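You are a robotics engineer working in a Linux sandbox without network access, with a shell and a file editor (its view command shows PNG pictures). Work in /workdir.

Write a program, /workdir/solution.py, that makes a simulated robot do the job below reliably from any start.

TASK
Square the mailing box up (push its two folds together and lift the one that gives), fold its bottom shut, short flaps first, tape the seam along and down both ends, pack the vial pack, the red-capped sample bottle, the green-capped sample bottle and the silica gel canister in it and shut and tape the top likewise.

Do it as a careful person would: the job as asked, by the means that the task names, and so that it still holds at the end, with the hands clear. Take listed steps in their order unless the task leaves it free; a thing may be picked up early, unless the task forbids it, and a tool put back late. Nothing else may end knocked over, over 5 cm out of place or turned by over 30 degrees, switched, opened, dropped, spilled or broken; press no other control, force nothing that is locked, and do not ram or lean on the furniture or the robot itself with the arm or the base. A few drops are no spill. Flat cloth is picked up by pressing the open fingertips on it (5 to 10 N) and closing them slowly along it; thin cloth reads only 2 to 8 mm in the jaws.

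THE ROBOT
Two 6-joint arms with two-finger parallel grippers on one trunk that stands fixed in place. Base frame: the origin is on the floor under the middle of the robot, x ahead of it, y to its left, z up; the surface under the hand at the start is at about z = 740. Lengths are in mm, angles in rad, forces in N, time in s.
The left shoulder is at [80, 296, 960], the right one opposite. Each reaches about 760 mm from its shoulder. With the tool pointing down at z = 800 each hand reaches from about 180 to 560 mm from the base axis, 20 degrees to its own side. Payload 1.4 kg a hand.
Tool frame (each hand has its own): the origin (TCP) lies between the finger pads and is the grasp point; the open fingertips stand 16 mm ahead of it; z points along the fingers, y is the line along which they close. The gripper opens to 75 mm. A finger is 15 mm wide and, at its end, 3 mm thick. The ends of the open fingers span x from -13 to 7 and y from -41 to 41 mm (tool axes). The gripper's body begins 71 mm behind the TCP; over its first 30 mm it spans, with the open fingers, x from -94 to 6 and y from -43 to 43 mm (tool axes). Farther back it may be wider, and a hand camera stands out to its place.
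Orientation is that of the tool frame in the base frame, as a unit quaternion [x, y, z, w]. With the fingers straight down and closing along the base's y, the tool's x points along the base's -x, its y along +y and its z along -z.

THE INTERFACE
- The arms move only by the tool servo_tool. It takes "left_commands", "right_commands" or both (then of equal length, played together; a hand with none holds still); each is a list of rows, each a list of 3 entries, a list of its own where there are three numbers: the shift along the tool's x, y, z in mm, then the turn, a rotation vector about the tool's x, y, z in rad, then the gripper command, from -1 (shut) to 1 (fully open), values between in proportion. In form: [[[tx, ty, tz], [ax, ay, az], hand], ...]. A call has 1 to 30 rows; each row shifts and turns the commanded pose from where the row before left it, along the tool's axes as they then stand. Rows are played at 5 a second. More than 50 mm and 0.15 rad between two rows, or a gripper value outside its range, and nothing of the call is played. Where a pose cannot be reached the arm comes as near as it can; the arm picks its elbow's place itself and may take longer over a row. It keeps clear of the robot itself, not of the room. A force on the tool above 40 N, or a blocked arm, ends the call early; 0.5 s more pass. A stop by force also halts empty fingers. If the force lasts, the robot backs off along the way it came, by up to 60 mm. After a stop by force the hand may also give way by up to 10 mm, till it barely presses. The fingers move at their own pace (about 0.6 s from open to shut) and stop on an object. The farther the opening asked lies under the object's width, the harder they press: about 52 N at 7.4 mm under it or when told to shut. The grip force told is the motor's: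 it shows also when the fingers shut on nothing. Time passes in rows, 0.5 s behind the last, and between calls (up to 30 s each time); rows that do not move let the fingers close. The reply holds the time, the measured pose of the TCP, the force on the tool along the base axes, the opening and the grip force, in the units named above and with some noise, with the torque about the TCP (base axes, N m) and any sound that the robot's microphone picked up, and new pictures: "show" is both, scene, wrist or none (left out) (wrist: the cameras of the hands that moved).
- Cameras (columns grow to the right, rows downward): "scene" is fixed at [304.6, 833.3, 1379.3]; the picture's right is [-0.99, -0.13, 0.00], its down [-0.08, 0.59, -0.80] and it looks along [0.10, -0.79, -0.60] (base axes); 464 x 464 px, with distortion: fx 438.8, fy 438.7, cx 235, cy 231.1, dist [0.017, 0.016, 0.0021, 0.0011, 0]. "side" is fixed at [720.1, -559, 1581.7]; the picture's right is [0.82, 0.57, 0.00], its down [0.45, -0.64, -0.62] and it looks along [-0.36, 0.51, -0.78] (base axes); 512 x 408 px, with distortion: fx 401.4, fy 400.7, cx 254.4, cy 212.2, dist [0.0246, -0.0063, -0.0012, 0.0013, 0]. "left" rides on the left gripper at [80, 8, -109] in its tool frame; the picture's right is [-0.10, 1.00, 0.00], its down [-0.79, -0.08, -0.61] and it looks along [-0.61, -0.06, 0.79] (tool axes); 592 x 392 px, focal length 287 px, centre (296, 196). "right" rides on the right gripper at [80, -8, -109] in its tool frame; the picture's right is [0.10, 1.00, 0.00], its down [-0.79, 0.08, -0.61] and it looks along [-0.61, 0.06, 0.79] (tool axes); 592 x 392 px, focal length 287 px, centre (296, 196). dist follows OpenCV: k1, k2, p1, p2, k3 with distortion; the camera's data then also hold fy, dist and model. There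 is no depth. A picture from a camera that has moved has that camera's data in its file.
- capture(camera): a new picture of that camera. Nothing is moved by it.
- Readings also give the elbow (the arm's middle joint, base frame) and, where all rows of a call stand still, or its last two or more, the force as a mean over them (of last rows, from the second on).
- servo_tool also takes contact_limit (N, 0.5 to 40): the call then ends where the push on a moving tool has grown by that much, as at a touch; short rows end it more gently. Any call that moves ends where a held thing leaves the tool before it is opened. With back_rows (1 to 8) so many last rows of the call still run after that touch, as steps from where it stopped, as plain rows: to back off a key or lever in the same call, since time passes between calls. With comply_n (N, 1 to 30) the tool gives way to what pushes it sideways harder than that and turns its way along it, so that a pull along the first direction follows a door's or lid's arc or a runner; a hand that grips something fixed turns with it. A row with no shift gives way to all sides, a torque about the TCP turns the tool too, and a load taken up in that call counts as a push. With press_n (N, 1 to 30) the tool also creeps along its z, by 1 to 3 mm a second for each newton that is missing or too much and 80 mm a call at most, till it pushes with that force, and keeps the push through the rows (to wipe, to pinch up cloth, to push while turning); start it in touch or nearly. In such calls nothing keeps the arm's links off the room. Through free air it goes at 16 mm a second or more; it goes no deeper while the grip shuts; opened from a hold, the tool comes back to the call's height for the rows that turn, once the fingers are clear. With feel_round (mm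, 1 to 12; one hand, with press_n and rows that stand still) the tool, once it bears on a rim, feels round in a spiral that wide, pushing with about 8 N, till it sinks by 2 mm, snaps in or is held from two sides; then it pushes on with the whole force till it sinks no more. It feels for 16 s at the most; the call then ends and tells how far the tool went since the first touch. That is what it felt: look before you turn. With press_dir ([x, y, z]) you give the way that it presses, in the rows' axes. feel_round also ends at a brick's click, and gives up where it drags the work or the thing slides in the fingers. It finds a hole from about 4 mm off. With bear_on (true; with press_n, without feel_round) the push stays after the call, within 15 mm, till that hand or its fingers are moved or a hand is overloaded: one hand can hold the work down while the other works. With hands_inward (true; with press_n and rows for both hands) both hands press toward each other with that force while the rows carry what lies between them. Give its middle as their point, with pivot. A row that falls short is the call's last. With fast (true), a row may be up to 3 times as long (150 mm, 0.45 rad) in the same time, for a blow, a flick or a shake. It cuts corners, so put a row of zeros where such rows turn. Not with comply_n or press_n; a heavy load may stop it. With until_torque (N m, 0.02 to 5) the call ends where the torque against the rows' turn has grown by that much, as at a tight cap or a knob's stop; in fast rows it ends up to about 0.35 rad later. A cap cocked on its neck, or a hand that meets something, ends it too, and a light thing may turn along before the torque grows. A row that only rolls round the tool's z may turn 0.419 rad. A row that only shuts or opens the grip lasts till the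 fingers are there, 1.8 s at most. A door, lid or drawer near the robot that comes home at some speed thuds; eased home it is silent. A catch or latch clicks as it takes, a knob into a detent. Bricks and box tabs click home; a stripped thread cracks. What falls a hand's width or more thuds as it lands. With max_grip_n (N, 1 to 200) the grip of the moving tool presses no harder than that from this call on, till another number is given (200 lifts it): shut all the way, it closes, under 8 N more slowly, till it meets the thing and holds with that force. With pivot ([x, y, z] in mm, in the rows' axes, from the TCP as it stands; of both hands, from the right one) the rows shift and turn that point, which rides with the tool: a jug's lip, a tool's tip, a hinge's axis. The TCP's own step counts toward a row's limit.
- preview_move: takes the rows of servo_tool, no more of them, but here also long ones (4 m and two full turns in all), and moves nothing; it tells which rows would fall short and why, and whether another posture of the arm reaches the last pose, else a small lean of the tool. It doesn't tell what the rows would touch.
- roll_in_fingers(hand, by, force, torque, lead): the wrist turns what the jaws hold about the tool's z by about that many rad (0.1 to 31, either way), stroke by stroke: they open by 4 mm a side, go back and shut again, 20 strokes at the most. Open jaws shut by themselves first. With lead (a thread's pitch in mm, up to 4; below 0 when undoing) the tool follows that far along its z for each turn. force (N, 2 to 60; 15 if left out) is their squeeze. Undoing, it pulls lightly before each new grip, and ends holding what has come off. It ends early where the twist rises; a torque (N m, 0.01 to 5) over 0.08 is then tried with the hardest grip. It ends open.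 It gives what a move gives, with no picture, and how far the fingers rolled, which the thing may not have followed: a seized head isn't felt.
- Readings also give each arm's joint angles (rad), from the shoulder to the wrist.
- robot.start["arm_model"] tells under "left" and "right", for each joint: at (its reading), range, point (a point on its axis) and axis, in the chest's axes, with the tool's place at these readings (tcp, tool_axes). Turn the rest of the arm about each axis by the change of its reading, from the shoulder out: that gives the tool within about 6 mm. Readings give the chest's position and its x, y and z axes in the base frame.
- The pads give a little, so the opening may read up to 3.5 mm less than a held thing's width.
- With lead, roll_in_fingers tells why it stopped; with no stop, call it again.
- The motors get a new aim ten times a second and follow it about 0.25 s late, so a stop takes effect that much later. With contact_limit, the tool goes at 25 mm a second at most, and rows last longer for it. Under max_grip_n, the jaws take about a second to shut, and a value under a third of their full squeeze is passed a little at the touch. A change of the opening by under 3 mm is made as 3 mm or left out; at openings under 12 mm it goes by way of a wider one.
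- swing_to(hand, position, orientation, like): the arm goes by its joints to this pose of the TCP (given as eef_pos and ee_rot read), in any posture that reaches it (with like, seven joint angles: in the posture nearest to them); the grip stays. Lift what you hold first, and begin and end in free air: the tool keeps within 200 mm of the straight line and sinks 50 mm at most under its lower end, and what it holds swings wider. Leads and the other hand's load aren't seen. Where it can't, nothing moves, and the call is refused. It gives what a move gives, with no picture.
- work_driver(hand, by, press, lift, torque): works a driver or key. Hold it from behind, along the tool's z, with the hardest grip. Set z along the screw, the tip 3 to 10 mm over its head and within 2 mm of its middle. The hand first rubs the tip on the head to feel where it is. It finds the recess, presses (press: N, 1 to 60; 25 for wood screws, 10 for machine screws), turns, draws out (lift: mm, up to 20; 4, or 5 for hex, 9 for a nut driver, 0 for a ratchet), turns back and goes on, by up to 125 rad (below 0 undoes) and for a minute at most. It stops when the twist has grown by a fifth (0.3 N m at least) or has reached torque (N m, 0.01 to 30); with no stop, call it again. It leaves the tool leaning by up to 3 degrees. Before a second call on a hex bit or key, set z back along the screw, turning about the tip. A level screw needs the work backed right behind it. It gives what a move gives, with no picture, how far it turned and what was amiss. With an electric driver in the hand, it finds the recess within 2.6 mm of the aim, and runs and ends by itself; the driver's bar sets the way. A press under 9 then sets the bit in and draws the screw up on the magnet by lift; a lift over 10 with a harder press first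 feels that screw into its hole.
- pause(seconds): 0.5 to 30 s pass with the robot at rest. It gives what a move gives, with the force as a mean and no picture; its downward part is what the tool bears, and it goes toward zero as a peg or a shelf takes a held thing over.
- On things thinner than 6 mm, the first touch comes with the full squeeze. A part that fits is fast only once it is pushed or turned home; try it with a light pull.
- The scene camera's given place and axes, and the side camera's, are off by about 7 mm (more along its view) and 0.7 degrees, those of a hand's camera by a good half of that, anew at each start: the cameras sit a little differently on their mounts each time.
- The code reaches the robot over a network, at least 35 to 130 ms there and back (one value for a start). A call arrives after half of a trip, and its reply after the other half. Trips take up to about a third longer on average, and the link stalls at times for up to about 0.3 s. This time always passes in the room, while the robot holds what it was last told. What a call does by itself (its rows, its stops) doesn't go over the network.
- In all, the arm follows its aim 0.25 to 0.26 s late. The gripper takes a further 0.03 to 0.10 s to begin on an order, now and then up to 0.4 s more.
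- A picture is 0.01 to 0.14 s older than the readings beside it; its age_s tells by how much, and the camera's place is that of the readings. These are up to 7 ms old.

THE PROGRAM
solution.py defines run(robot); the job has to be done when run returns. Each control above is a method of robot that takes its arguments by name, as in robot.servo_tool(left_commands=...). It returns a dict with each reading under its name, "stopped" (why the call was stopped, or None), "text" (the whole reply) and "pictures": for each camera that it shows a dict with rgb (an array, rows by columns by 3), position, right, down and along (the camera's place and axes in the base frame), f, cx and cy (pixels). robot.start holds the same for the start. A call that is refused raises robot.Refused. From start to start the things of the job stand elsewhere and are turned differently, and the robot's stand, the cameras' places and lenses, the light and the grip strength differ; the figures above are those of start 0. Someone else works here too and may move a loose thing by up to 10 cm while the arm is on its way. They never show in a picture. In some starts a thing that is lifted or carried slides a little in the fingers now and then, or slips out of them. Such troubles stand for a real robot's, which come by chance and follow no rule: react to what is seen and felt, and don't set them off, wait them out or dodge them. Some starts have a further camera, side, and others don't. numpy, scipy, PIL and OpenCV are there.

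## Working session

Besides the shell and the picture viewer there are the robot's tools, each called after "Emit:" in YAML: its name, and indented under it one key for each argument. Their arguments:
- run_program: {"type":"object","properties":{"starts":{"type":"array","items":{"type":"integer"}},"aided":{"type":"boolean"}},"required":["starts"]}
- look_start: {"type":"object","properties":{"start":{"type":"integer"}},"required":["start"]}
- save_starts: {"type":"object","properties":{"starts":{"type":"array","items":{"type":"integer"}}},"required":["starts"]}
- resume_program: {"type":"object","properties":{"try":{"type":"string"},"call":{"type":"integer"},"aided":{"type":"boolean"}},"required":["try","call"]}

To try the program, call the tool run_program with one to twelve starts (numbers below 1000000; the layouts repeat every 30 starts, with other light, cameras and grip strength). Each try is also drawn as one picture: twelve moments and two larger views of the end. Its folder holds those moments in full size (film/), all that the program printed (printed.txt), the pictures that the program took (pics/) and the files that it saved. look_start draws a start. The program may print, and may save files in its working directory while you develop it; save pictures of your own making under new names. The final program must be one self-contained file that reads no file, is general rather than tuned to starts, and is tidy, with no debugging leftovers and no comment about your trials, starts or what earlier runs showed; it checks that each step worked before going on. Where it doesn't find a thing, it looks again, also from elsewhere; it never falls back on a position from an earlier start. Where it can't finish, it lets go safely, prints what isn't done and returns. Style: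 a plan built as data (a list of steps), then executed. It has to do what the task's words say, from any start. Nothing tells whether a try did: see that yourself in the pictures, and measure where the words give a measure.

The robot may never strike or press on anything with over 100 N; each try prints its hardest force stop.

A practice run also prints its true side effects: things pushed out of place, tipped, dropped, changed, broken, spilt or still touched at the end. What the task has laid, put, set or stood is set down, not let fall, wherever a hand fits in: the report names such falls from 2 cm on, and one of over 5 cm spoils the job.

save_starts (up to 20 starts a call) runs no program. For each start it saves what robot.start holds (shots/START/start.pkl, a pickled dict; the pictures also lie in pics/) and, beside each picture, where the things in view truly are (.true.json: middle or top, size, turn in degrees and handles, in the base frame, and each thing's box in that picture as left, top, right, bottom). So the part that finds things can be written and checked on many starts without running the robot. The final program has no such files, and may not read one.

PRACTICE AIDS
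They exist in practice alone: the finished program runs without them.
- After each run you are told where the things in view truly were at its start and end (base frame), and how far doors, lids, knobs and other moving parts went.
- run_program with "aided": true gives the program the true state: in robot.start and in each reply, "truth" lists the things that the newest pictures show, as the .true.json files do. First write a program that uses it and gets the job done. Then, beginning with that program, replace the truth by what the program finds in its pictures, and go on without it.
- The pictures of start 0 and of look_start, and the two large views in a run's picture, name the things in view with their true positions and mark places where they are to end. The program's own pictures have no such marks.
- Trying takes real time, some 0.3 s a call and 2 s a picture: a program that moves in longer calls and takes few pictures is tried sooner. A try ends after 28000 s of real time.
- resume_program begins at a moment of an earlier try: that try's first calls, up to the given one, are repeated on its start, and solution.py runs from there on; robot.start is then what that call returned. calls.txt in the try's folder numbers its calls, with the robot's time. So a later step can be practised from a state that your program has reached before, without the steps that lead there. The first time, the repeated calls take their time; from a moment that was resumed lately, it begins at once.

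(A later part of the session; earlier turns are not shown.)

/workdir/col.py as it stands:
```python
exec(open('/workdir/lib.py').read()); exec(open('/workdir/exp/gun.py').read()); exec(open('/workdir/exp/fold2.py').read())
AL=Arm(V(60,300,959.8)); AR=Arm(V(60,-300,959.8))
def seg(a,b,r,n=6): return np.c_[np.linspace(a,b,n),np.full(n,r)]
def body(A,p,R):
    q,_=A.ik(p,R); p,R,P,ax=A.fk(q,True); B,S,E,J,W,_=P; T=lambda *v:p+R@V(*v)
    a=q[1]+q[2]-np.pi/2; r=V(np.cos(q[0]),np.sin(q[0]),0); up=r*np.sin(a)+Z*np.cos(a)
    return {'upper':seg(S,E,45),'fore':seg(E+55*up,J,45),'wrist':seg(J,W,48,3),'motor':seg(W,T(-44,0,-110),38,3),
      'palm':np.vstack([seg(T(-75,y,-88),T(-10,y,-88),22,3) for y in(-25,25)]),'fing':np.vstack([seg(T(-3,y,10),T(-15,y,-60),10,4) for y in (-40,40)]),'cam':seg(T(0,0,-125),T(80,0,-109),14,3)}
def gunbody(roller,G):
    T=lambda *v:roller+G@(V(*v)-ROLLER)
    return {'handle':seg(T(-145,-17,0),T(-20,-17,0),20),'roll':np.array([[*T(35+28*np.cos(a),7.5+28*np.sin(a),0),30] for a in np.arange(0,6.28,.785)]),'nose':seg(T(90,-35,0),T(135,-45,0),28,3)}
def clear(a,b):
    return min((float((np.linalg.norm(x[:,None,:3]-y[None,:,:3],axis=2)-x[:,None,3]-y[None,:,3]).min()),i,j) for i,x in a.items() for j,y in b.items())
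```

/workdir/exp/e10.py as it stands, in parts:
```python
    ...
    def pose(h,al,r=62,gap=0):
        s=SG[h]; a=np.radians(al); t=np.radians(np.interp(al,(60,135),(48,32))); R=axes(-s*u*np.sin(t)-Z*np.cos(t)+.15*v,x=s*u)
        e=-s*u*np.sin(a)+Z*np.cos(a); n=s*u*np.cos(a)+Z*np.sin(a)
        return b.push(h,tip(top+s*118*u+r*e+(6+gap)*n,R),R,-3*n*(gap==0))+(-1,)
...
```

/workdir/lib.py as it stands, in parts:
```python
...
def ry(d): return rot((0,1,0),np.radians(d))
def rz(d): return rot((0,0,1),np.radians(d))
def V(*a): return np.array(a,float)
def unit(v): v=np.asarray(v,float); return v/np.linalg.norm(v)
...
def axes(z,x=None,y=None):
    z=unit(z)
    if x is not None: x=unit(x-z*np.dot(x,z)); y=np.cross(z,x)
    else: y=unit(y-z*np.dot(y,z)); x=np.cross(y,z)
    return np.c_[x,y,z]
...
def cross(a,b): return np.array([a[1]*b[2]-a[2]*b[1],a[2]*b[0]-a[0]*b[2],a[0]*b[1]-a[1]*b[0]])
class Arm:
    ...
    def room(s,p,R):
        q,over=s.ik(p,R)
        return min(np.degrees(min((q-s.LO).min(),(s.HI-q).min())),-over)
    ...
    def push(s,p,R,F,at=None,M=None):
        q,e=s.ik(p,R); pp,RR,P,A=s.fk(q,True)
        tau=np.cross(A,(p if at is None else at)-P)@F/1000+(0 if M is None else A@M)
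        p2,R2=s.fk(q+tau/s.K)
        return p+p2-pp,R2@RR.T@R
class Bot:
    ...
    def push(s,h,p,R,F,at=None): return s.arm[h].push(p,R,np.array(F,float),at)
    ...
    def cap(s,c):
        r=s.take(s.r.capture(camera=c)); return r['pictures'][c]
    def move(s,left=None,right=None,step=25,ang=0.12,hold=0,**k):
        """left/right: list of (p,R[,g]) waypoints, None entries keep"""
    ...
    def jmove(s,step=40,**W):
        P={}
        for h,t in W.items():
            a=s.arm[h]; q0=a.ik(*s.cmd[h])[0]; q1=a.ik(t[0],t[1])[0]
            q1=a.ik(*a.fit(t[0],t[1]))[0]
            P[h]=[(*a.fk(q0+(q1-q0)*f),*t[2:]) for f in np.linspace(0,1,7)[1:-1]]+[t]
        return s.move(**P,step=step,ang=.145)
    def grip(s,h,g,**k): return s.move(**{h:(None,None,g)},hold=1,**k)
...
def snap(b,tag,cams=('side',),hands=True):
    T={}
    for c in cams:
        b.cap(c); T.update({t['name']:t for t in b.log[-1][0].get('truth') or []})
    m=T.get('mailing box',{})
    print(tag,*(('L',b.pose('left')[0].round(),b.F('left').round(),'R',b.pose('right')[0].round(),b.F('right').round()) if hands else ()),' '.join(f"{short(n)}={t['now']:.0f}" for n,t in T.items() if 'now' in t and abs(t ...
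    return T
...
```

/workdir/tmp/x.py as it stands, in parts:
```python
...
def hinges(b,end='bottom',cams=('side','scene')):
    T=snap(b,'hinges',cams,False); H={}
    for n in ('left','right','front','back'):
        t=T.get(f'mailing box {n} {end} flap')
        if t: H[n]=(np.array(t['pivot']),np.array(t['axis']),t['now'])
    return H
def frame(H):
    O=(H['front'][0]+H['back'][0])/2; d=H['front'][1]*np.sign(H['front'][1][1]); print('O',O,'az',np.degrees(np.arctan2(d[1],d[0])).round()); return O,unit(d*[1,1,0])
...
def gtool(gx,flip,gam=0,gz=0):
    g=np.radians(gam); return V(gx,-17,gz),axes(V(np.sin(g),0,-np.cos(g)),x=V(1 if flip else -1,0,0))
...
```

View /workdir/tmp/m.png

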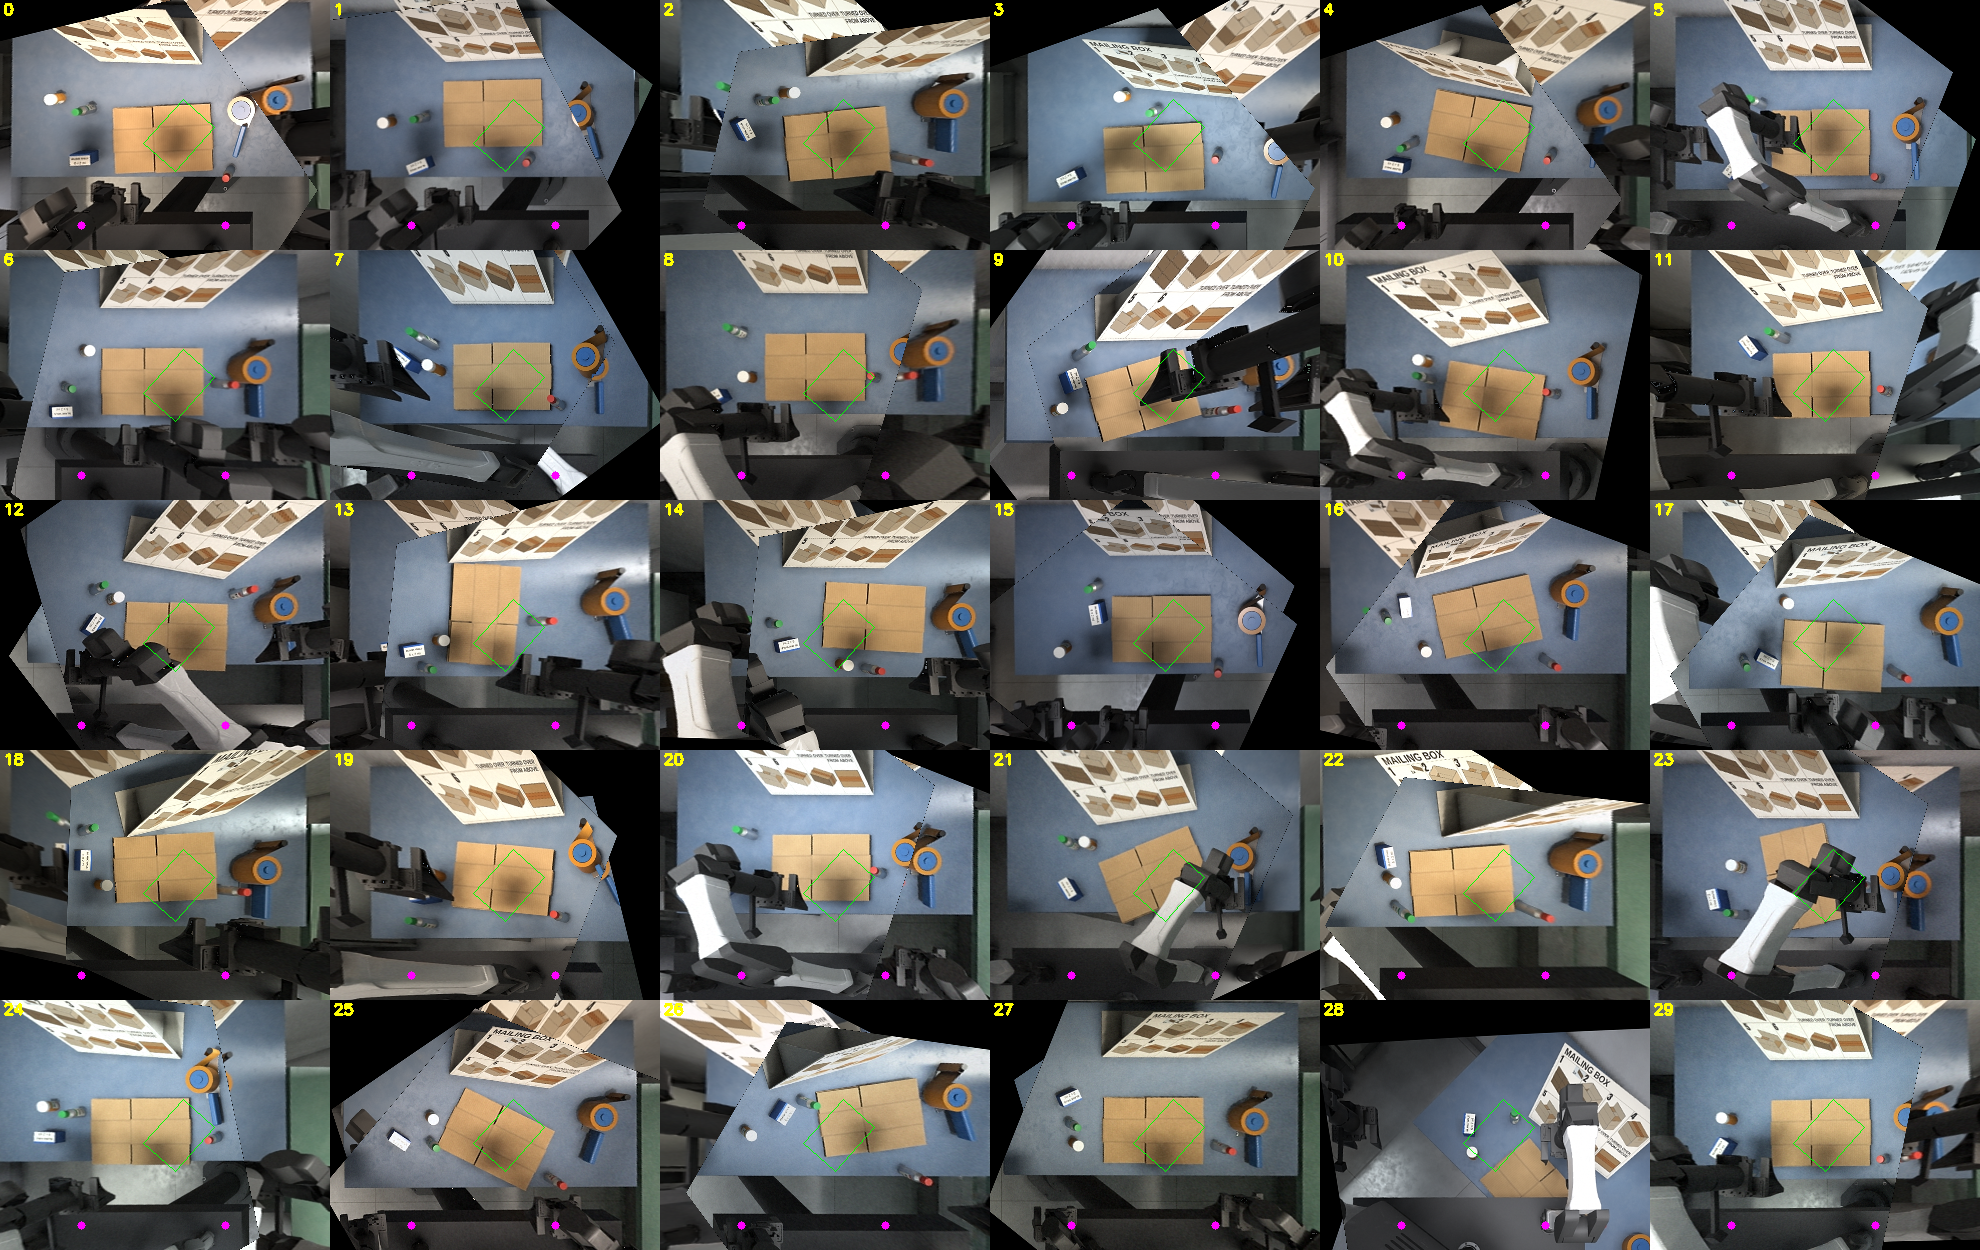

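```bash
cd /workdir; cat > exp/flip.py <<'E'
def sqpose(h,P,d,pitch,beta,xs,F=0,b=None):
    """fingertips on the end wall at P; the tool is pitched about d (90 = down, 0 = away from the robot) and leans beta inward"""
    w=-d if h=='left' else d; f=np.cross(d,Z); a=np.radians(pitch); e=f*np.cos(a)-Z*np.sin(a); be=np.radians(beta)
    R=axes(e*np.cos(be)+w*np.sin(be),x=xs*(w*np.cos(be)-e*np.sin(be)))
    p=P-123.5*w-R@V(7 if xs>0 else -13 if beta<90 else 0,0,16)
    return p,R,w
E
cat > tmp/t.py <<'E'
exec(open('/workdir/col.py').read()); exec(open('/workdir/exp/flip.py').read())
A={'left':AL,'right':AR}
def ev(h,P,az,pitch,beta,xs):
    d=rz(az)@V(1,0,0); p,R,w=sqpose(h,P,d,pitch,beta,xs); r0=A[h].room(p,R); p2,R2=A[h].push(p,R,9*w,p+16*R[:,2])
    B=body(A[h],p,R); low=min((v[:,2]-v[:,3]).min() for k,v in B.items() if k!='fing')-740
    return round(min(r0,A[h].room(p2,R2))),round(low)
for xs,beta in((1,15),(1,30),(1,45),(-1,50),(-1,60)):
    print(xs,beta)
    for name,P,az,pitch in(('grab138',V(435,-110,885),138,90),('grab138',V(435,-110,885),138,70),('mid',V(420,-30,900),100,80),('t1 end',V(370,0,830),90,0),('t1 end',V(420,0,830),90,0),('grab2',V(370,0,875),90,110),('grab2',V(370,0,875),90,120),('t2 mid',V(380,0,880),90,65),('t2 end',V(380,0,795),90,20),('t2 end',V(380,0,795),90,30),('t2 end110',V(390,-20,795),110,25)):
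        print('  ',name,P,pitch,ev('left',P,az,pitch,beta,xs),ev('right',P,az,pitch,beta,xs))
E
python3 tmp/t.py
```

```text
1 15
   grab138 [ 435. -110.  885.] 90 (-53, 175) (-41, 175)
   grab138 [ 435. -110.  885.] 70 (-48, 175) (1, 175)
   mid [420. -30. 900.] 80 (-4, 175) (31, 175)
   t1 end [370.   0. 830.] 0 (-64, 42) (-64, 42)
   t1 end [420.   0. 830.] 0 (-47, 42) (-47, 42)
   grab2 [370.   0. 875.] 110 (15, 175) (15, 175)
   grab2 [370.   0. 875.] 120 (3, 169) (3, 169)
   t2 mid [380.   0. 880.] 65 (12, 175) (12, 175)
   t2 end [380.   0. 795.] 20 (-30, 37) (-30, 37)
   t2 end [380.   0. 795.] 30 (-4, 51) (-4, 51)
   t2 end110 [390. -20. 795.] 25 (-12, 44) (12, 44)
1 30
   grab138 [ 435. -110.  885.] 90 (-53, 172) (-73, 156)
   grab138 [ 435. -110.  885.] 70 (-55, 161) (-32, 154)
   mid [420. -30. 900.] 80 (1, 175) (36, 175)
   t1 end [370.   0. 830.] 0 (-58, 42) (-58, 42)
   t1 end [420.   0. 830.] 0 (-41, 42) (-41, 42)
   grab2 [370.   0. 875.] 110 (21, 151) (21, 151)
   grab2 [370.   0. 875.] 120 (11, 143) (11, 143)
   t2 mid [380.   0. 880.] 65 (19, 152) (19, 152)
   t2 end [380.   0. 795.] 20 (-28, 26) (-28, 26)
   t2 end [380.   0. 795.] 30 (-6, 36) (-6, 36)
   t2 end110 [390. -20. 795.] 25 (-30, 31) (25, 31)
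1 45
   grab138 [ 435. -110.  885.] 90 (-54, 139) (-102, 126)
   grab138 [ 435. -110.  885.] 70 (-61, 129) (-75, 119)
   mid [420. -30. 900.] 80 (3, 149) (33, 149)
   t1 end [370.   0. 830.] 0 (-45, 42) (-45, 42)
   t1 end [420.   0. 830.] 0 (-31, 42) (-31, 42)
   grab2 [370.   0. 875.] 110 (25, 119) (25, 119)
   grab2 [370.   0. 875.] 120 (19, 114) (19, 114)
   t2 mid [380.   0. 880.] 65 (25, 122) (25, 122)
   t2 end [380.   0. 795.] 20 (-17, 15) (-17, 15)
   t2 end [380.   0. 795.] 30 (1, 19) (1, 19)
   t2 end110 [390. -20. 795.] 25 (-43, 17) (19, 17)
-1 50
   grab138 [ 435. -110.  885.] 90 (43, 140) (-81, 124)
   grab138 [ 435. -110.  885.] 70 (45, 140) (-46, 131)
   mid [420. -30. 900.] 80 (43, 155) (19, 155)
   t1 end [370.   0. 830.] 0 (-59, 42) (-59, 42)
   t1 end [420.   0. 830.] 0 (-43, 42) (-43, 42)
   grab2 [370.   0. 875.] 110 (28, 130) (28, 130)
   grab2 [370.   0. 875.] 120 (16, 129) (16, 129)
   t2 mid [380.   0. 880.] 65 (34, 134) (34, 134)
   t2 end [380.   0. 795.] 20 (-33, 32) (-33, 32)
   t2 end [380.   0. 795.] 30 (-13, 44) (-13, 44)
   t2 end110 [390. -20. 795.] 25 (-36, 38) (9, 38)
-1 60
   grab138 [ 435. -110.  885.] 90 (32, 113) (-101, 98)
   grab138 [ 435. -110.  885.] 70 (34, 114) (-72, 104)
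   mid [420. -30. 900.] 80 (33, 128) (9, 128)
   t1 end [370.   0. 830.] 0 (-53, 42) (-53, 42)
   t1 end [420.   0. 830.] 0 (-37, 42) (-37, 42)
   grab2 [370.   0. 875.] 110 (20, 104) (20, 104)
   grab2 [370.   0. 875.] 120 (19, 105) (19, 105)
   t2 mid [380.   0. 880.] 65 (25, 110) (25, 110)
   t2 end [380.   0. 795.] 20 (-27, 26) (-27, 26)
   t2 end [380.   0. 795.] 30 (-9, 32) (-9, 32)
   t2 end110 [390. -20. 795.] 25 (-47, 31) (-12, 31)
```

```bash
cd /workdir; cat > tmp/t.py <<'E'
exec(open('/workdir/col.py').read()); exec(open('/workdir/exp/flip.py').read())
A={'left':AL,'right':AR}
def ev(h,P,az,pitch,beta,xs):
    d=rz(az)@V(1,0,0); p,R,w=sqpose(h,P,d,pitch,beta,xs); r0=A[h].room(p,R); p2,R2=A[h].push(p,R,9*w,p+16*R[:,2])
    return min(r0,A[h].room(p2,R2))
for xs,beta in((1,25),(1,45),(-1,47),(-1,60)):
  for z in (840,880):
    o=[]
    for x in (380,410,440,470,500):
        ok=[p for p in range(-20,150,3) if ev('left',V(x,0,z),90,p,beta,xs)>5]; o.append((x,min(ok),max(ok)) if ok else None)
    print(xs,beta,z,o)
E
python3 tmp/t.py; cat exp/e12.py | head -20; grep -l "stand(" exp/*.py
```

```text
1 25 840 [(380, 28, 124), (410, 25, 121), (440, 22, 115), (470, 19, 112), (500, 16, 106)]
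1 25 880 [(380, 25, 118), (410, 19, 115), (440, 19, 112), (470, 16, 106), (500, 13, 103)]
1 45 840 [(380, 28, 133), (410, 25, 130), (440, 19, 124), (470, 16, 118), (500, 13, 112)]
1 45 880 [(380, 22, 127), (410, 19, 124), (440, 16, 118), (470, 10, 115), (500, 7, 109)]
-1 47 840 [(380, 31, 127), (410, 28, 124), (440, 25, 118), (470, 22, 115), (500, 19, 109)]
-1 47 880 [(380, 25, 124), (410, 22, 118), (440, 19, 115), (470, 16, 109), (500, 13, 106)]
-1 60 840 [(380, 31, 133), (410, 28, 127), (440, 25, 124), (470, 19, 118), (500, 16, 112)]
-1 60 880 [(380, 25, 127), (410, 22, 124), (440, 19, 118), (470, 16, 115), (500, 10, 109)]
def main(b):
    H=hinges(b); O,d=frame(H); O[2]-=4
    cfg={'left':(O+120*d,-d,0),'right':(O-120*d,d,-5)}
    tl=lambda th:np.interp(th,(90,135,170),(38,28,4))
    def at(h,th,gap=0,F=0):
        hg,nn,kap=cfg[h]; p,R,N,P=onflap(hg,nn,th,tl(th),kap,60,gap)
        return b.push(h,p,R,-F*N,P)
    b.move(**{h:at(h,70,10) for h in cfg})
    for top,dw in ((135,10),(150,0),(165,0),(165,10)):
        b.move(**{h:[at(h,t,0,3) for t in range(75,top+1,15)] for h in cfg},step=12,hold=2)
        if dw: b.take(b.r.pause(seconds=dw))
        snap(b,f'{top}')
        b.move(**{h:[at(h,t,3) for t in range(top,59,-15)] for h in cfg},step=12,hold=2); snap(b,f'back',hands=False)
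    b.move(**{h:(b.cmd[h][0]+40*Z-20*cfg[h][1],None) for h in cfg})
    b.take(b.r.pause(seconds=20)); snap(b,'later',hands=False)
exp/e10.py
exp/stand.py
```

```bash
cd /workdir; cat exp/e10.py; cat >> exp/flip.py <<'E'
def prod(b,h,P,lean=32,F=0,up=0):
    r=unit((P-b.arm[h].base)*[1,1,0]); R=axes(r*np.sin(np.radians(lean))-Z*np.cos(np.radians(lean)),x=-r)
    return b.push(h,P+up*Z-R@V(0,0,16),R,-F*Z,P)+(-1,)
def slide(b,O,az,O1,az1,F=6,s=80):
    SG={'left':1,'right':-1}; at=lambda h,f,F,up=0:prod(b,h,O+(O1-O)*f+SG[h]*s*(rz(az+(az1-az)*f)@V(1,0,0)),32,F,up)
    b.jmove(**{h:at(h,0,0,50) for h in SG}); b.move(**{h:[at(h,0,0,5),at(h,0,F)] for h in SG},step=10,hold=1); snap(b,'on')
    b.move(**{h:[at(h,f,F) for f in np.linspace(0,1,5)] for h in SG},step=8,hold=2); snap(b,'moved')
    b.move(**{h:[at(h,1,0),at(h,1,0,40)] for h in SG},step=12)
def tipover(b,O,az,c1,F=9,beta=55,g=.5):
    """O: middle of the closed top"""
    c0=O-93*Z; L=V(-25,0,38)
    def at(h,th,F=0,gap=0,lift=0):
        f=th/90; a=np.radians(th); c=c0+(c1-c0)*f; c[2]=740+94*np.cos(a)+87*np.sin(a)+lift; B=rz((az-90)*(1-f))@ry(th)
        p,R,w=sqpose(h,c+B@L,B[:,1],23+th,beta,-1); return b.push(h,p-gap*w,R,F*w,p+16*R[:,2])+(g,)
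    H=('left','right')
    b.move(**{h:(at(h,0,0,60)[0]+110*Z,None,g) for h in H}); b.jmove(**{h:at(h,0,0,40) for h in H}); b.move(**{h:at(h,0,0,8) for h in H}); snap(b,'near')
    b.move(**{h:at(h,0,F) for h in H},step=8,hold=2); snap(b,'squeezed')
    b.move(**{h:at(h,0,F,0,25) for h in H},step=8,hold=1); snap(b,'lifted')
    for th in (30,60,90): b.move(**{h:[at(h,t,F,0,25) for t in (th-15,th)] for h in H},step=12,ang=.08); snap(b,f'th{th}')
    b.move(**{h:at(h,90,F,0,-3) for h in H},step=8,hold=1); snap(b,'down')
    b.move(**{h:at(h,90,0,30) for h in H},step=10); snap(b,'free')
E
cat > exp/e23.py <<'E'
def main(b):
    p,R=b.pose('left'); b.move(left=[(p+30*Z,R),(p+V(0,100,80),R)]); b.jmove(left=(V(380,330,980),ry(-25)@D))
    t,T=gtool(-62,1); G2=rz(70); c2=V(480,-420,769)-G2@V(35,7.5,0)
    b.jmove(right=(V(430,-300,1200),b.cmd['right'][1])); b.jmove(right=(V(450,-450,1080),rz(20)@ry(-60)@D))
    b.jmove(right=(c2+G2@t+120*Z,G2@T)); b.move(right=(c2+G2@t+3*Z,G2@T),step=10,hold=1); b.grip('right',1); b.move(right=(c2+G2@t+120*Z,G2@T))
    b.jmove(right=(V(400,-330,1000),ry(-25)@D)); print(b.truth['blue tape gun']['centre'],c2)
    O,d=frame(hinges(b)); slide(b,O+2*Z,np.degrees(np.arctan2(d[1],d[0])),V(450,-30,929),90)
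    O,d=frame(hinges(b)); tipover(b,O,np.degrees(np.arctan2(d[1],d[0])),V(410,-30,0))
    b.cap('scene')
E
cat exp/fold2.py exp/gun.py exp/flip.py exp/e23.py > tmp/x.py; ./mk tmp/x.py 50 243
```

```text
def stand(b,O,yaw0,c1,yaw1,over=5):
    h='left'; T=axes(rz(-32)@V(1,0,0),y=Z); t=V(-135.5+25,20,85)
    def at(th,f,extra=0,lift=0,back=0):
        B=rz(yaw0+(yaw1-yaw0)*f)@ry(th); a=np.radians(th); c=O[:2]+(np.array(c1)-O[:2])*f
        P=V(*c,740+135.5*np.sin(a)+87*np.cos(a)+lift); R=B@ry(extra)@T
        return P+B@t-back*R[:,2],R
    p,R=at(0,0,22,0,55); b.jmove(left=(V(300,260,1050),rz(-20)@ry(-20)@R,0)); b.jmove(left=(p+V(-10,0,70),R)); b.move(left=(p,R)); snap(b,"pre")
    b.move(left=at(0,0,22,5),step=10,hold=1); b.grip(h,-1); snap(b,'pinched')
    b.move(left=[at(th,th/90,max(over,22-th/2),15) for th in (15,30,45,60,75,90)],step=15,ang=.1)
    b.move(left=at(90,1,over/2,-3),step=6,hold=1); snap(b,'down')
    b.grip(h,0); b.move(left=at(90,1,0,20,70),step=15); snap(b,'free')
SG={'left':-1,'right':1}
def main(b):
    O,B=boxpose(b); print(O,B)
    b.move(right=[(b.cmd['right'][0]+V(0,-30,30),None),(V(350,-300,980),None)])
    yaw0=np.degrees(np.arctan2(B[1,0],B[0,0]))+90
    stand(b,O,yaw0,(420,0),0)
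    O,B=boxpose(b); print(O,B)
    u=B[:,0]; v=np.cross(Z,u); top=O+46*Z
    def pose(h,al,r=62,gap=0):
        s=SG[h]; a=np.radians(al); t=np.radians(np.interp(al,(60,135),(48,32))); R=axes(-s*u*np.sin(t)-Z*np.cos(t)+.15*v,x=s*u)
        e=-s*u*np.sin(a)+Z*np.cos(a); n=s*u*np.cos(a)+Z*np.sin(a)
        return b.push(h,tip(top+s*118*u+r*e+(6+gap)*n,R),R,-3*n*(gap==0))+(-1,)
    b.move(left=(V(400,250,1060),None))
    b.jmove(**{h:pose(h,0,gap=40) for h in SG}); snap(b,'ready')
    for al in (45,90,135,150):
        b.move(**{h:[pose(h,a) for a in range(0,al+1,15)] for h in SG},step=12,hold=1); snap(b,f'to{al}')
        b.move(**{h:[pose(h,a,gap=10) for a in range(al,-1,-15)] for h in SG},step=15,hold=1); snap(b,'back')
    b.r.pause(seconds=20); snap(b,'later')
/workdir/runs/050_start0 None 243 397.4 s capture
```

Emit:
resume_program:
  try: "050_start0"
  call: 243
  aided: true

```text
start 0: the program ran to its end; ended at 463 s after 38 calls; force stops 0; side effects: post carton back bottom is still touched; post carton right bottom is still touched; post carton front bottom is still touched; picture: runs/051_start0/film.png
truly, at the start (base frame, mm): mailing box middle [427.0, 32.0, 742.0], turned -87.0 degrees; vial pack middle [358.0, 258.0, 759.0], turned -87.0 degrees; mailing box inside top [383.0, 30.0, 828.0], turned -87.0 degrees; red-capped sample bottle middle [301.0, -331.0, 775.0], turned -74.0 degrees; green-capped sample bottle middle [554.0, 244.0, 775.0], turned 61.0 degrees; silica gel canister middle [598.0, 375.0, 761.0], turned -93.0 degrees; mailing box back bottom flap middle [341.0, -142.0, 752.0], turned to 0.0 degrees (shut 90.0, open 0.0); mailing box right bottom flap middle [347.0, -177.0, 745.0], turned to -0.0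 degrees (shut 90.0, open 0.0); mailing box back wall middle [435.0, -138.0, 752.0], turned to 178.0 degrees (shut 90.0, open 0.0); mailing box right wall middle [437.0, -173.0, 745.0], turned to 2.0 degrees (shut 90.0, open 0.0); mailing box front bottom flap middle [333.0, 28.0, 742.0], turned to 0.0 degrees (shut 90.0, open 0.0); mailing box left bottom flap middle [336.0, 63.0, 749.0], turned to 0.0 degrees (shut 90.0, open 0.0); mailing box left wall middle [426.0, 67.0, 749.0], turned to 2.0 degrees (shut 90.0, open 0.0); mailing box back top flap middle [529.0, -133.0, 752.0], turned to 0.0 degrees (shut 90.0, open 0.0); mailing box right top flap middle [527.0, -169.0, 745.0], turned to -0.0 degrees (shut 90.0, open 0.0); mailing box front top flap middle [521.0, 36.0, 742.0], turned to 0.0 degrees (shut 90.0, open 0.0)
truly, at the end (base frame, mm): mailing box middle [379.0, -52.0, 876.0], turned -62.0 degrees; vial pack middle [358.0, 258.0, 759.0], turned -87.0 degrees; mailing box inside top [456.0, -12.0, 921.0], turned -62.0 degrees; red-capped sample bottle middle [301.0, -331.0, 775.0], turned -74.0 degrees; green-capped sample bottle middle [554.0, 245.0, 775.0], turned 62.0 degrees; silica gel canister middle [598.0, 375.0, 761.0], turned -93.0 degrees; mailing box right bottom flap middle [497.0, -88.0, 903.0], turned to 117.4 degrees (shut 90.0, open 0.0); mailing box left bottom flap middle [420.0, 55.0, 919.0], turned to 95.6 degrees (shut 90.0, open 0.0); mailing box right wall middle [514.0, -122.0, 876.0], turned to 87.9 degrees (shut 90.0, open 0.0); mailing box left wall middle [401.0, 94.0, 876.0], turned to 87.9 degrees (shut 90.0, open 0.0); mailing box back bottom flap middle [497.0, 3.0, 927.0], turned to 90.4 degrees (shut 90.0, open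 0.0); mailing box front bottom flap middle [417.0, -32.0, 927.0], turned to 90.3 degrees (shut 90.0, open 0.0); mailing box back wall middle [536.0, 23.0, 876.0], turned to 92.1 degrees (shut 90.0, open 0.0); mailing box right top flap middle [513.0, -122.0, 786.0], turned to 1.3 degrees (shut 90.0, open 0.0); mailing box left top flap middle [401.0, 93.0, 786.0], turned to 0.9 degrees (shut 90.0, open 0.0); mailing box back top flap middle [536.0, 23.0, 783.0], turned to 0.1 degrees (shut 90.0, open 0.0)
truly, parts that move: mailing box back bottom flap turns from 90 (shut) to 0 (open) degrees: 0 at the start, 0 to 90.6 on the way, 90.4 at the end; mailing box right bottom flap turns from 90 (shut) to 0 (open) degrees: -0 at the start, -0 to 117.4 on the way, 117.4 at the end; mailing box back wall turns from 90 (shut) to 0 (open) degrees: 178 at the start, 92.1 to 178 on the way, 92.1 at the end; mailing box right wall turns from 90 (shut) to 0 (open) degrees: 2 at the start, 2 to 87.9 on the way, 87.9 at the end; mailing box front bottom flap turns from 90 (shut) to 0 (open) degrees: 0 at the start, 0 to 90.3 on the way, 90.3 at the end; mailing box left bottom flap turns from 90 (shut) to 0 (open) degrees: 0 at the start, 0 to 96.2 on the way, 95.6 at the end; mailing box left wall turns from 90 (shut) to 0 (open) degrees: 2 at the start, 2 to 87.9 on the way, 87.9 at the end; mailing box back top flap turns from 90 (shut) to 0 (open) degrees: 0 at the start, 0 to 10.1 on the way, 0.1 at the end
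[454.0, -449.0, 769.0] [ 475.1 -455.5  769. ]
hinges fbf=90 rbf=103 rw=88 bbf=90 lbf=96 lw=88 bw=92 [382.0, -166.0, 876.0] -39.0 90
O [ 438.5 -100.   927. ] az 142.0
on L [362. -28. 940.] [-1. -0. 16.] R [ 481. -148.  948.] [-5. -3. 10.] lbf=96 rbf=103 lw=88 fbf=90 rw=88 bbf=90 bw=92 [384.0, -163.0, 876.0] -39.0 90
moved L [413.  51. 938.] [-7. -1.  9.] R [ 455. -107.  949.] [5. 1. 6.] lbf=96 rbf=103 fbf=90 lw=88 bbf=90 rw=88 bw=92 ftf=-6 [380.0, -87.0, 876.0] -61.0 90
hinges lbf=96 rbf=103 fbf=90 lw=88 bbf=90 rw=88 bw=92 [364.0, -80.0, 876.0] -67.0 90
O [445.  -48.5 927. ] az 113.0
FIT left [0.4 3.4] end [0.4 3.4]
FIT right [ 1.4 13.5] end [ 1.4 13.5]
FIT right [0.9 8.3] end [0.9 8.3]
near L [348. 105. 861.] [-1.  3.  4.] R [ 466. -193.  858.] [-0.  1. -2.] rw=88 lw=88 rbf=103 lbf=96 fbf=90 bbf=90 bw=92 [364.0, -80.0, 876.0] -67.0 90
FIT left [0.3 2.2] end [0.3 2.2]
FIT right [0.6 5. ] end [0.6 5. ]
squeezed L [352.  79. 877.] [-3.  6.  1.] R [ 456. -177.  860.] [ 2. -6. -2.] rw=88 lw=88 lbf=96 rbf=102 fbf=90 bbf=90 bw=92 [360.0, -64.0, 880.0] -69.0 90
FIT right [0.6 5. ] end [0.6 5. ]
lifted L [352.  77. 896.] [-5.  5. -3.] R [ 457. -178.  877.] [ 2. -4. -3.] rw=88 lw=88 lbf=96 rbf=102 fbf=90 bbf=90 bw=92 [361.0, -66.0, 899.0] -68.0 92
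FIT right [0.5 4.2] end [0.2 1.4]
th30 L [376.  97. 928.] [-6.  7. -2.] R [ 450. -167.  928.] [-2. -7.  1.] lbf=96 lw=88 rw=88 rbf=102 fbf=90 bbf=90 bw=92 [385.0, -48.0, 876.0] -67.0 90
th60 L [403.  94. 938.] [-5.  0.  2.] R [ 449. -147.  943.] [-3. -3.  3.] lbf=96 lw=88 rbf=102 rw=88 fbf=90 bbf=90 bw=92 [383.0, -51.0, 876.0] -62.0 90
th90 L [452.  78. 944.] [-2. -0. 14.] R [ 469. -138.  944.] [-0. -5. 16.] lbf=96 rbf=112 rw=88 lw=88 bbf=90 fbf=90 bw=92 btf=2 [382.0, -50.0, 876.0] -62.0 90
down L [462.  82. 940.] [-0.  4. 20.] R [ 477. -133.  940.] [ 3. -7. 21.] lbf=96 rbf=117 rw=88 lw=88 bbf=90 fbf=90 bw=92 btf=10 [393.0, -45.0, 876.0] -62.0 90
free L [470. 115. 940.] [-1. -4. 20.] R [ 467. -148.  939.] [ 1.  6. 22.] rbf=117 lbf=96 rw=88 lw=88 bbf=90 fbf=90 bw=92 [379.0, -52.0, 876.0] -62.0 90
```

```bash
cd /workdir; ./pic 51 side 5 .9 100,40,440,380
```

```text
12
```

View /workdir/tmp/m.png

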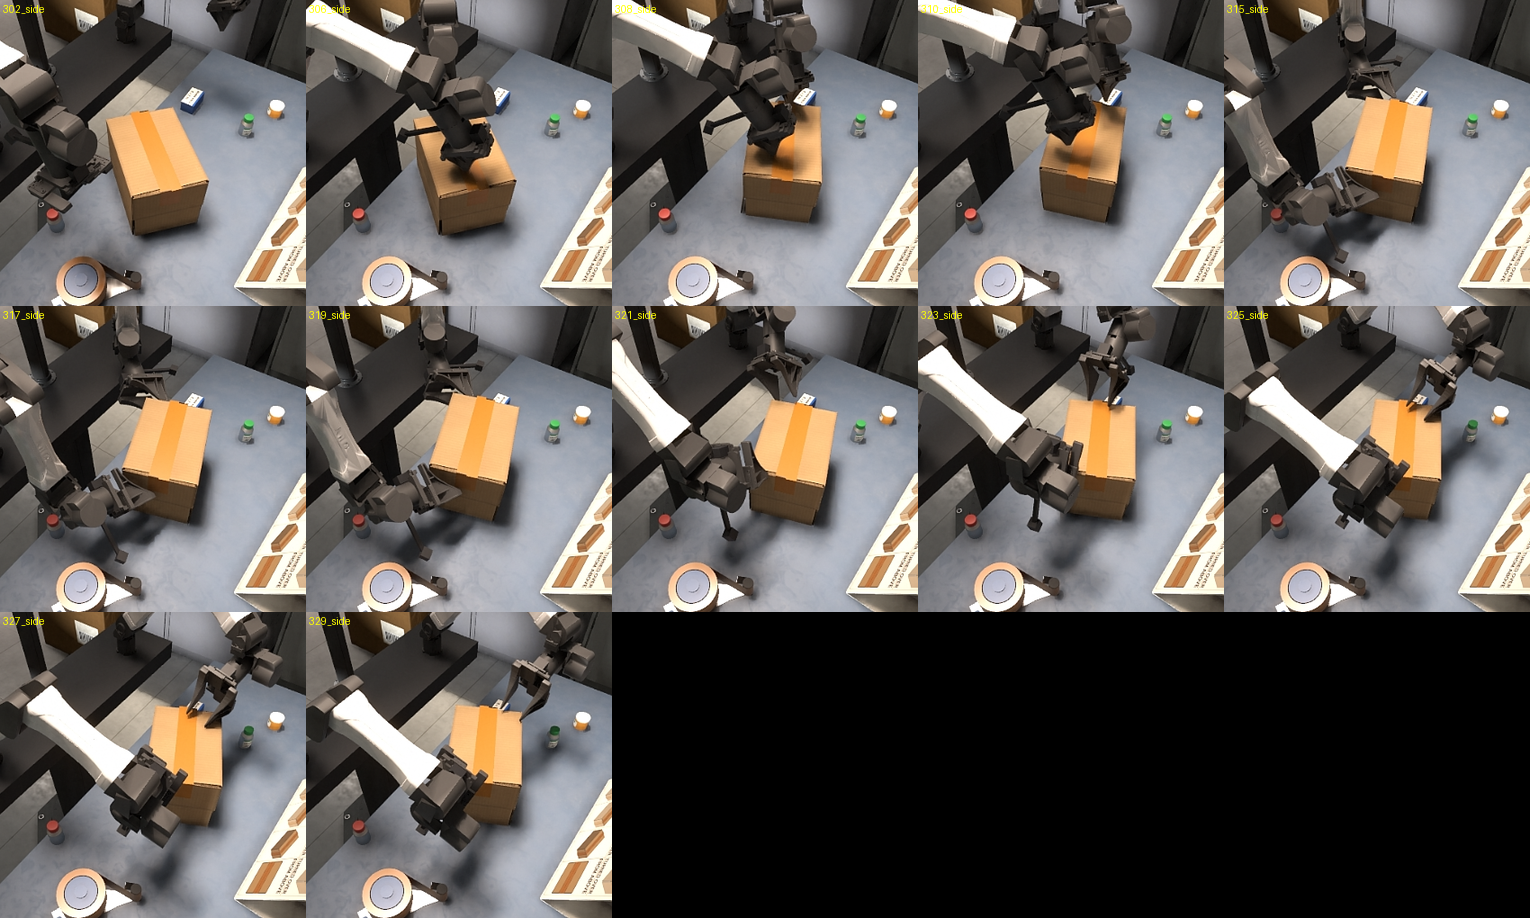

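```bash
cd /workdir; sed -n 256,270p runs/051*/calls.txt | tr '\n' ';'
cat > exp/e23.py <<'E'
def main(b):
    O,d=frame(hinges(b)); az=np.degrees(np.arctan2(d[1],d[0])); slide(b,O+2*Z,az,V(450,-20,929),76,F=5)
    O,d=frame(hinges(b)); tipover(b,O,np.degrees(np.arctan2(d[1],d[0])),V(410,-30,0),F=15,beta=58)
    b.cap('scene')
E
sed -i 's/for th in (30,60,90): b.move(\*\*{h:\[at(h,t,F,0,25) for t in (th-15,th)\] for h in H}/for th in (15,30,45,60,75,90): b.move(**{h:at(h,th,F,0,25) for h in H}/' exp/flip.py
cat exp/fold2.py exp/gun.py exp/flip.py exp/e23.py > tmp/x.py; ./mk tmp/x.py 51 260
```

```text
256 432.6 s servo_tool;257 432.7 s capture;258 437.3 s servo_tool;259 437.4 s capture;260 439.5 s servo_tool;261 439.6 s capture;262 439.8 s capture;263 441.6 s servo_tool;264 446.1 s servo_tool;265 447.4 s servo_tool;266 447.5 s capture;267 450.0 s servo_tool;268 450.1 s capture;269 451.8 s servo_tool;270 451.9 s capture;/workdir/runs/051_start0 439.5 260 439.5 s servo_tool
```

Emit:
resume_program:
  try: "051_start0"
  call: 260
  aided: true

```text
start 0: the program ran to its end; ended at 476 s after 35 calls; force stops 0; side effects: post carton back bottom is still touched; post carton front bottom is still touched; picture: runs/052_start0/film.png
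truly, at the start (base frame, mm): mailing box middle [427.0, 32.0, 742.0], turned -87.0 degrees; vial pack middle [358.0, 258.0, 759.0], turned -87.0 degrees; mailing box inside top [383.0, 30.0, 828.0], turned -87.0 degrees; red-capped sample bottle middle [301.0, -331.0, 775.0], turned -74.0 degrees; green-capped sample bottle middle [554.0, 244.0, 775.0], turned 61.0 degrees; silica gel canister middle [598.0, 375.0, 761.0], turned -93.0 degrees; mailing box back bottom flap middle [341.0, -142.0, 752.0], turned to 0.0 degrees (shut 90.0, open 0.0); mailing box right bottom flap middle [347.0, -177.0, 745.0], turned to -0.0 degrees (shut 90.0, open 0.0); mailing box back wall middle [435.0, -138.0, 752.0], turned to 178.0 degrees (shut 90.0, open 0.0); mailing box right wall middle [437.0, -173.0, 745.0], turned to 2.0 degrees (shut 90.0, open 0.0); mailing box front bottom flap middle [333.0, 28.0, 742.0], turned to 0.0 degrees (shut 90.0, open 0.0); mailing box left bottom flap middle [336.0, 63.0, 749.0], turned to 0.0 degrees (shut 90.0, open 0.0); mailing box left wall middle [426.0, 67.0, 749.0], turned to 2.0 degrees (shut 90.0, open 0.0); mailing box back top flap middle [529.0, -133.0, 752.0], turned to 0.0 degrees (shut 90.0, open 0.0); mailing box right top flap middle [527.0, -169.0, 745.0], turned to -0.0 degrees (shut 90.0, open 0.0); mailing box front top flap middle [521.0, 36.0, 742.0], turned to 0.0 degrees (shut 90.0, open 0.0)
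truly, at the end (base frame, mm): mailing box middle [428.0, -42.0, 873.0], turned -65.0 degrees; vial pack middle [358.0, 258.0, 759.0], turned -87.0 degrees; mailing box inside top [506.0, -5.0, 917.0], turned -65.0 degrees; red-capped sample bottle middle [301.0, -331.0, 775.0], turned -74.0 degrees; green-capped sample bottle middle [554.0, 245.0, 775.0], turned 62.0 degrees; silica gel canister middle [598.0, 375.0, 761.0], turned -93.0 degrees; mailing box left bottom flap middle [473.0, 65.0, 915.0], turned to 95.2 degrees (shut 90.0, open 0.0); mailing box left wall middle [455.0, 105.0, 873.0], turned to 89.1 degrees (shut 90.0, open 0.0); mailing box right bottom flap middle [541.0, -77.0, 910.0], turned to 102.0 degrees (shut 90.0, open 0.0); mailing box front bottom flap middle [467.0, -23.0, 923.0], turned to 90.4 degrees (shut 90.0, open 0.0); mailing box right wall middle [559.0, -116.0, 873.0], turned to 89.1 degrees (shut 90.0, open 0.0); mailing box back bottom flap middle [547.0, 12.0, 923.0], turned to 90.4 degrees (shut 90.0, open 0.0); mailing box left top flap middle [455.0, 104.0, 783.0], turned to 0.6 degrees (shut 90.0, open 0.0); mailing box back wall middle [586.0, 30.0, 873.0], turned to 90.9 degrees (shut 90.0, open 0.0); mailing box front top flap middle [415.0, -47.0, 781.0], turned to -18.4 degrees (shut 90.0, open 0.0); mailing box right top flap middle [558.0, -116.0, 783.0], turned to 0.2 degrees (shut 90.0, open 0.0)
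truly, parts that move: mailing box back bottom flap turns from 90 (shut) to 0 (open) degrees: 0 at the start, 0 to 90.4 on the way, 90.4 at the end; mailing box right bottom flap turns from 90 (shut) to 0 (open) degrees: -0 at the start, -0 to 103.1 on the way, 102 at the end; mailing box back wall turns from 90 (shut) to 0 (open) degrees: 178 at the start, 90.9 to 178 on the way, 90.9 at the end; mailing box right wall turns from 90 (shut) to 0 (open) degrees: 2 at the start, 2 to 89.1 on the way, 89.1 at the end; mailing box front bottom flap turns from 90 (shut) to 0 (open) degrees: 0 at the start, 0 to 90.4 on the way, 90.4 at the end; mailing box left bottom flap turns from 90 (shut) to 0 (open) degrees: 0 at the start, 0 to 96.2 on the way, 95.2 at the end; mailing box left wall turns from 90 (shut) to 0 (open) degrees: 2 at the start, 2 to 89.1 on the way, 89.1 at the end; mailing box back top flap turns from 90 (shut) to 0 (open) degrees: 0 at the start, 0 to 1.1 on the way, 0.9 at the end
hinges lbf=96 rbf=103 fbf=90 lw=88 bbf=90 rw=88 bw=92 [364.0, -80.0, 876.0] -67.0 90
O [445.  -48.5 927. ] az 113.0
on L [402.  47. 938.] [2. 0. 9.] R [ 461. -119.  948.] [ 2.  0. 13.] lbf=96 rbf=103 lw=88 fbf=90 rw=88 bbf=90 bw=92 ftf=-3 [371.0, -77.0, 876.0] -67.0 90
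moved L [432.  70. 939.] [-7.  1. 10.] R [ 435. -100.  949.] [ 5. -1.  6.] lbf=96 rbf=103 lw=88 fbf=90 rw=88 bbf=90 bw=92 ftf=-4 [370.0, -45.0, 876.0] -80.0 90
hinges lbf=96 rbf=102 fbf=90 lw=88 rw=88 bbf=90 bw=92 [362.0, -41.0, 876.0] -83.0 90
O [448.5 -33.5 927. ] az 97.0
near L [392. 136. 863.] [-0.  1.  2.] R [ 426. -182.  863.] [ 2. -1.  1.] rw=88 lw=88 rbf=102 lbf=96 fbf=90 bbf=90 bw=92 [362.0, -41.0, 876.0] -83.0 90
squeezed L [393. 114. 880.] [-0. 13.  3.] R [ 411. -159.  864.] [ -0. -15.   2.] rw=88 lw=88 lbf=96 rbf=102 fbf=90 bbf=90 bw=92 [366.0, -26.0, 882.0] -86.0 90
lifted L [391. 112. 896.] [-1. 12. -0.] R [ 412. -160.  879.] [  1. -12.  -5.] rw=88 lw=88 lbf=96 rbf=102 fbf=90 bbf=90 bw=92 [366.0, -27.0, 897.0] -85.0 90
th15 L [400. 109. 921.] [-2. 11. -0.] R [ 418. -162.  906.] [ 1. -9. -7.] lw=88 rw=88 lbf=96 rbf=102 fbf=90 bbf=90 bw=92 [385.0, -34.0, 938.0] -82.0 108
th30 L [411. 112. 938.] [-5. 11.  0.] R [ 422. -161.  924.] [ -1. -10.  -4.] lw=88 rw=88 lbf=96 rbf=102 fbf=90 bbf=90 bw=92 [401.0, -31.0, 947.0] -83.0 113
th45 L [401.  98. 939.] [-4.  7.  1.] R [ 429. -146.  943.] [ 0. -4. -0.] lbf=95 lw=88 rbf=102 rw=88 fbf=90 bbf=90 bw=92 [394.0, -39.0, 876.0] -67.0 90
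th60 L [409.  81. 941.] [-4.  0. -1.] R [ 421. -120.  949.] [-5.  2.  1.] lbf=95 lw=88 fbf=90 rbf=102 rw=88 bbf=90 bw=92 [402.0, -51.0, 876.0] -64.0 90
th75 L [424.  74. 940.] [-7. -1.  4.] R [ 434. -113.  950.] [-5.  1.  6.] lbf=95 lw=88 fbf=90 rbf=102 bbf=90 rw=88 bw=92 [404.0, -51.0, 876.0] -64.0 90
th90 L [438.  70. 945.] [-4.  1. 12.] R [ 445. -110.  952.] [-4. -1. 15.] lbf=95 lw=88 fbf=90 rbf=102 bbf=90 rw=88 bw=92 ftf=-6 [410.0, -48.0, 876.0] -64.0 90
down L [446.  74. 941.] [-2.  6. 18.] R [ 452. -107.  947.] [-2. -3. 20.] lbf=95 lw=88 fbf=90 rbf=102 bbf=90 rw=88 bw=92 ftf=-12 [418.0, -44.0, 875.0] -64.0 90
free L [460. 108. 936.] [ 1. -8. 16.] R [ 460. -135.  942.] [ 0. 10. 20.] lbf=95 lw=89 rbf=102 fbf=90 rw=89 bbf=90 bw=91 ftf=-18 [428.0, -42.0, 873.0] -65.0 90
```

```bash
cd /workdir; ./pic 52 side 5 1.1 130,70,400,340 5:
```

```text
10
```

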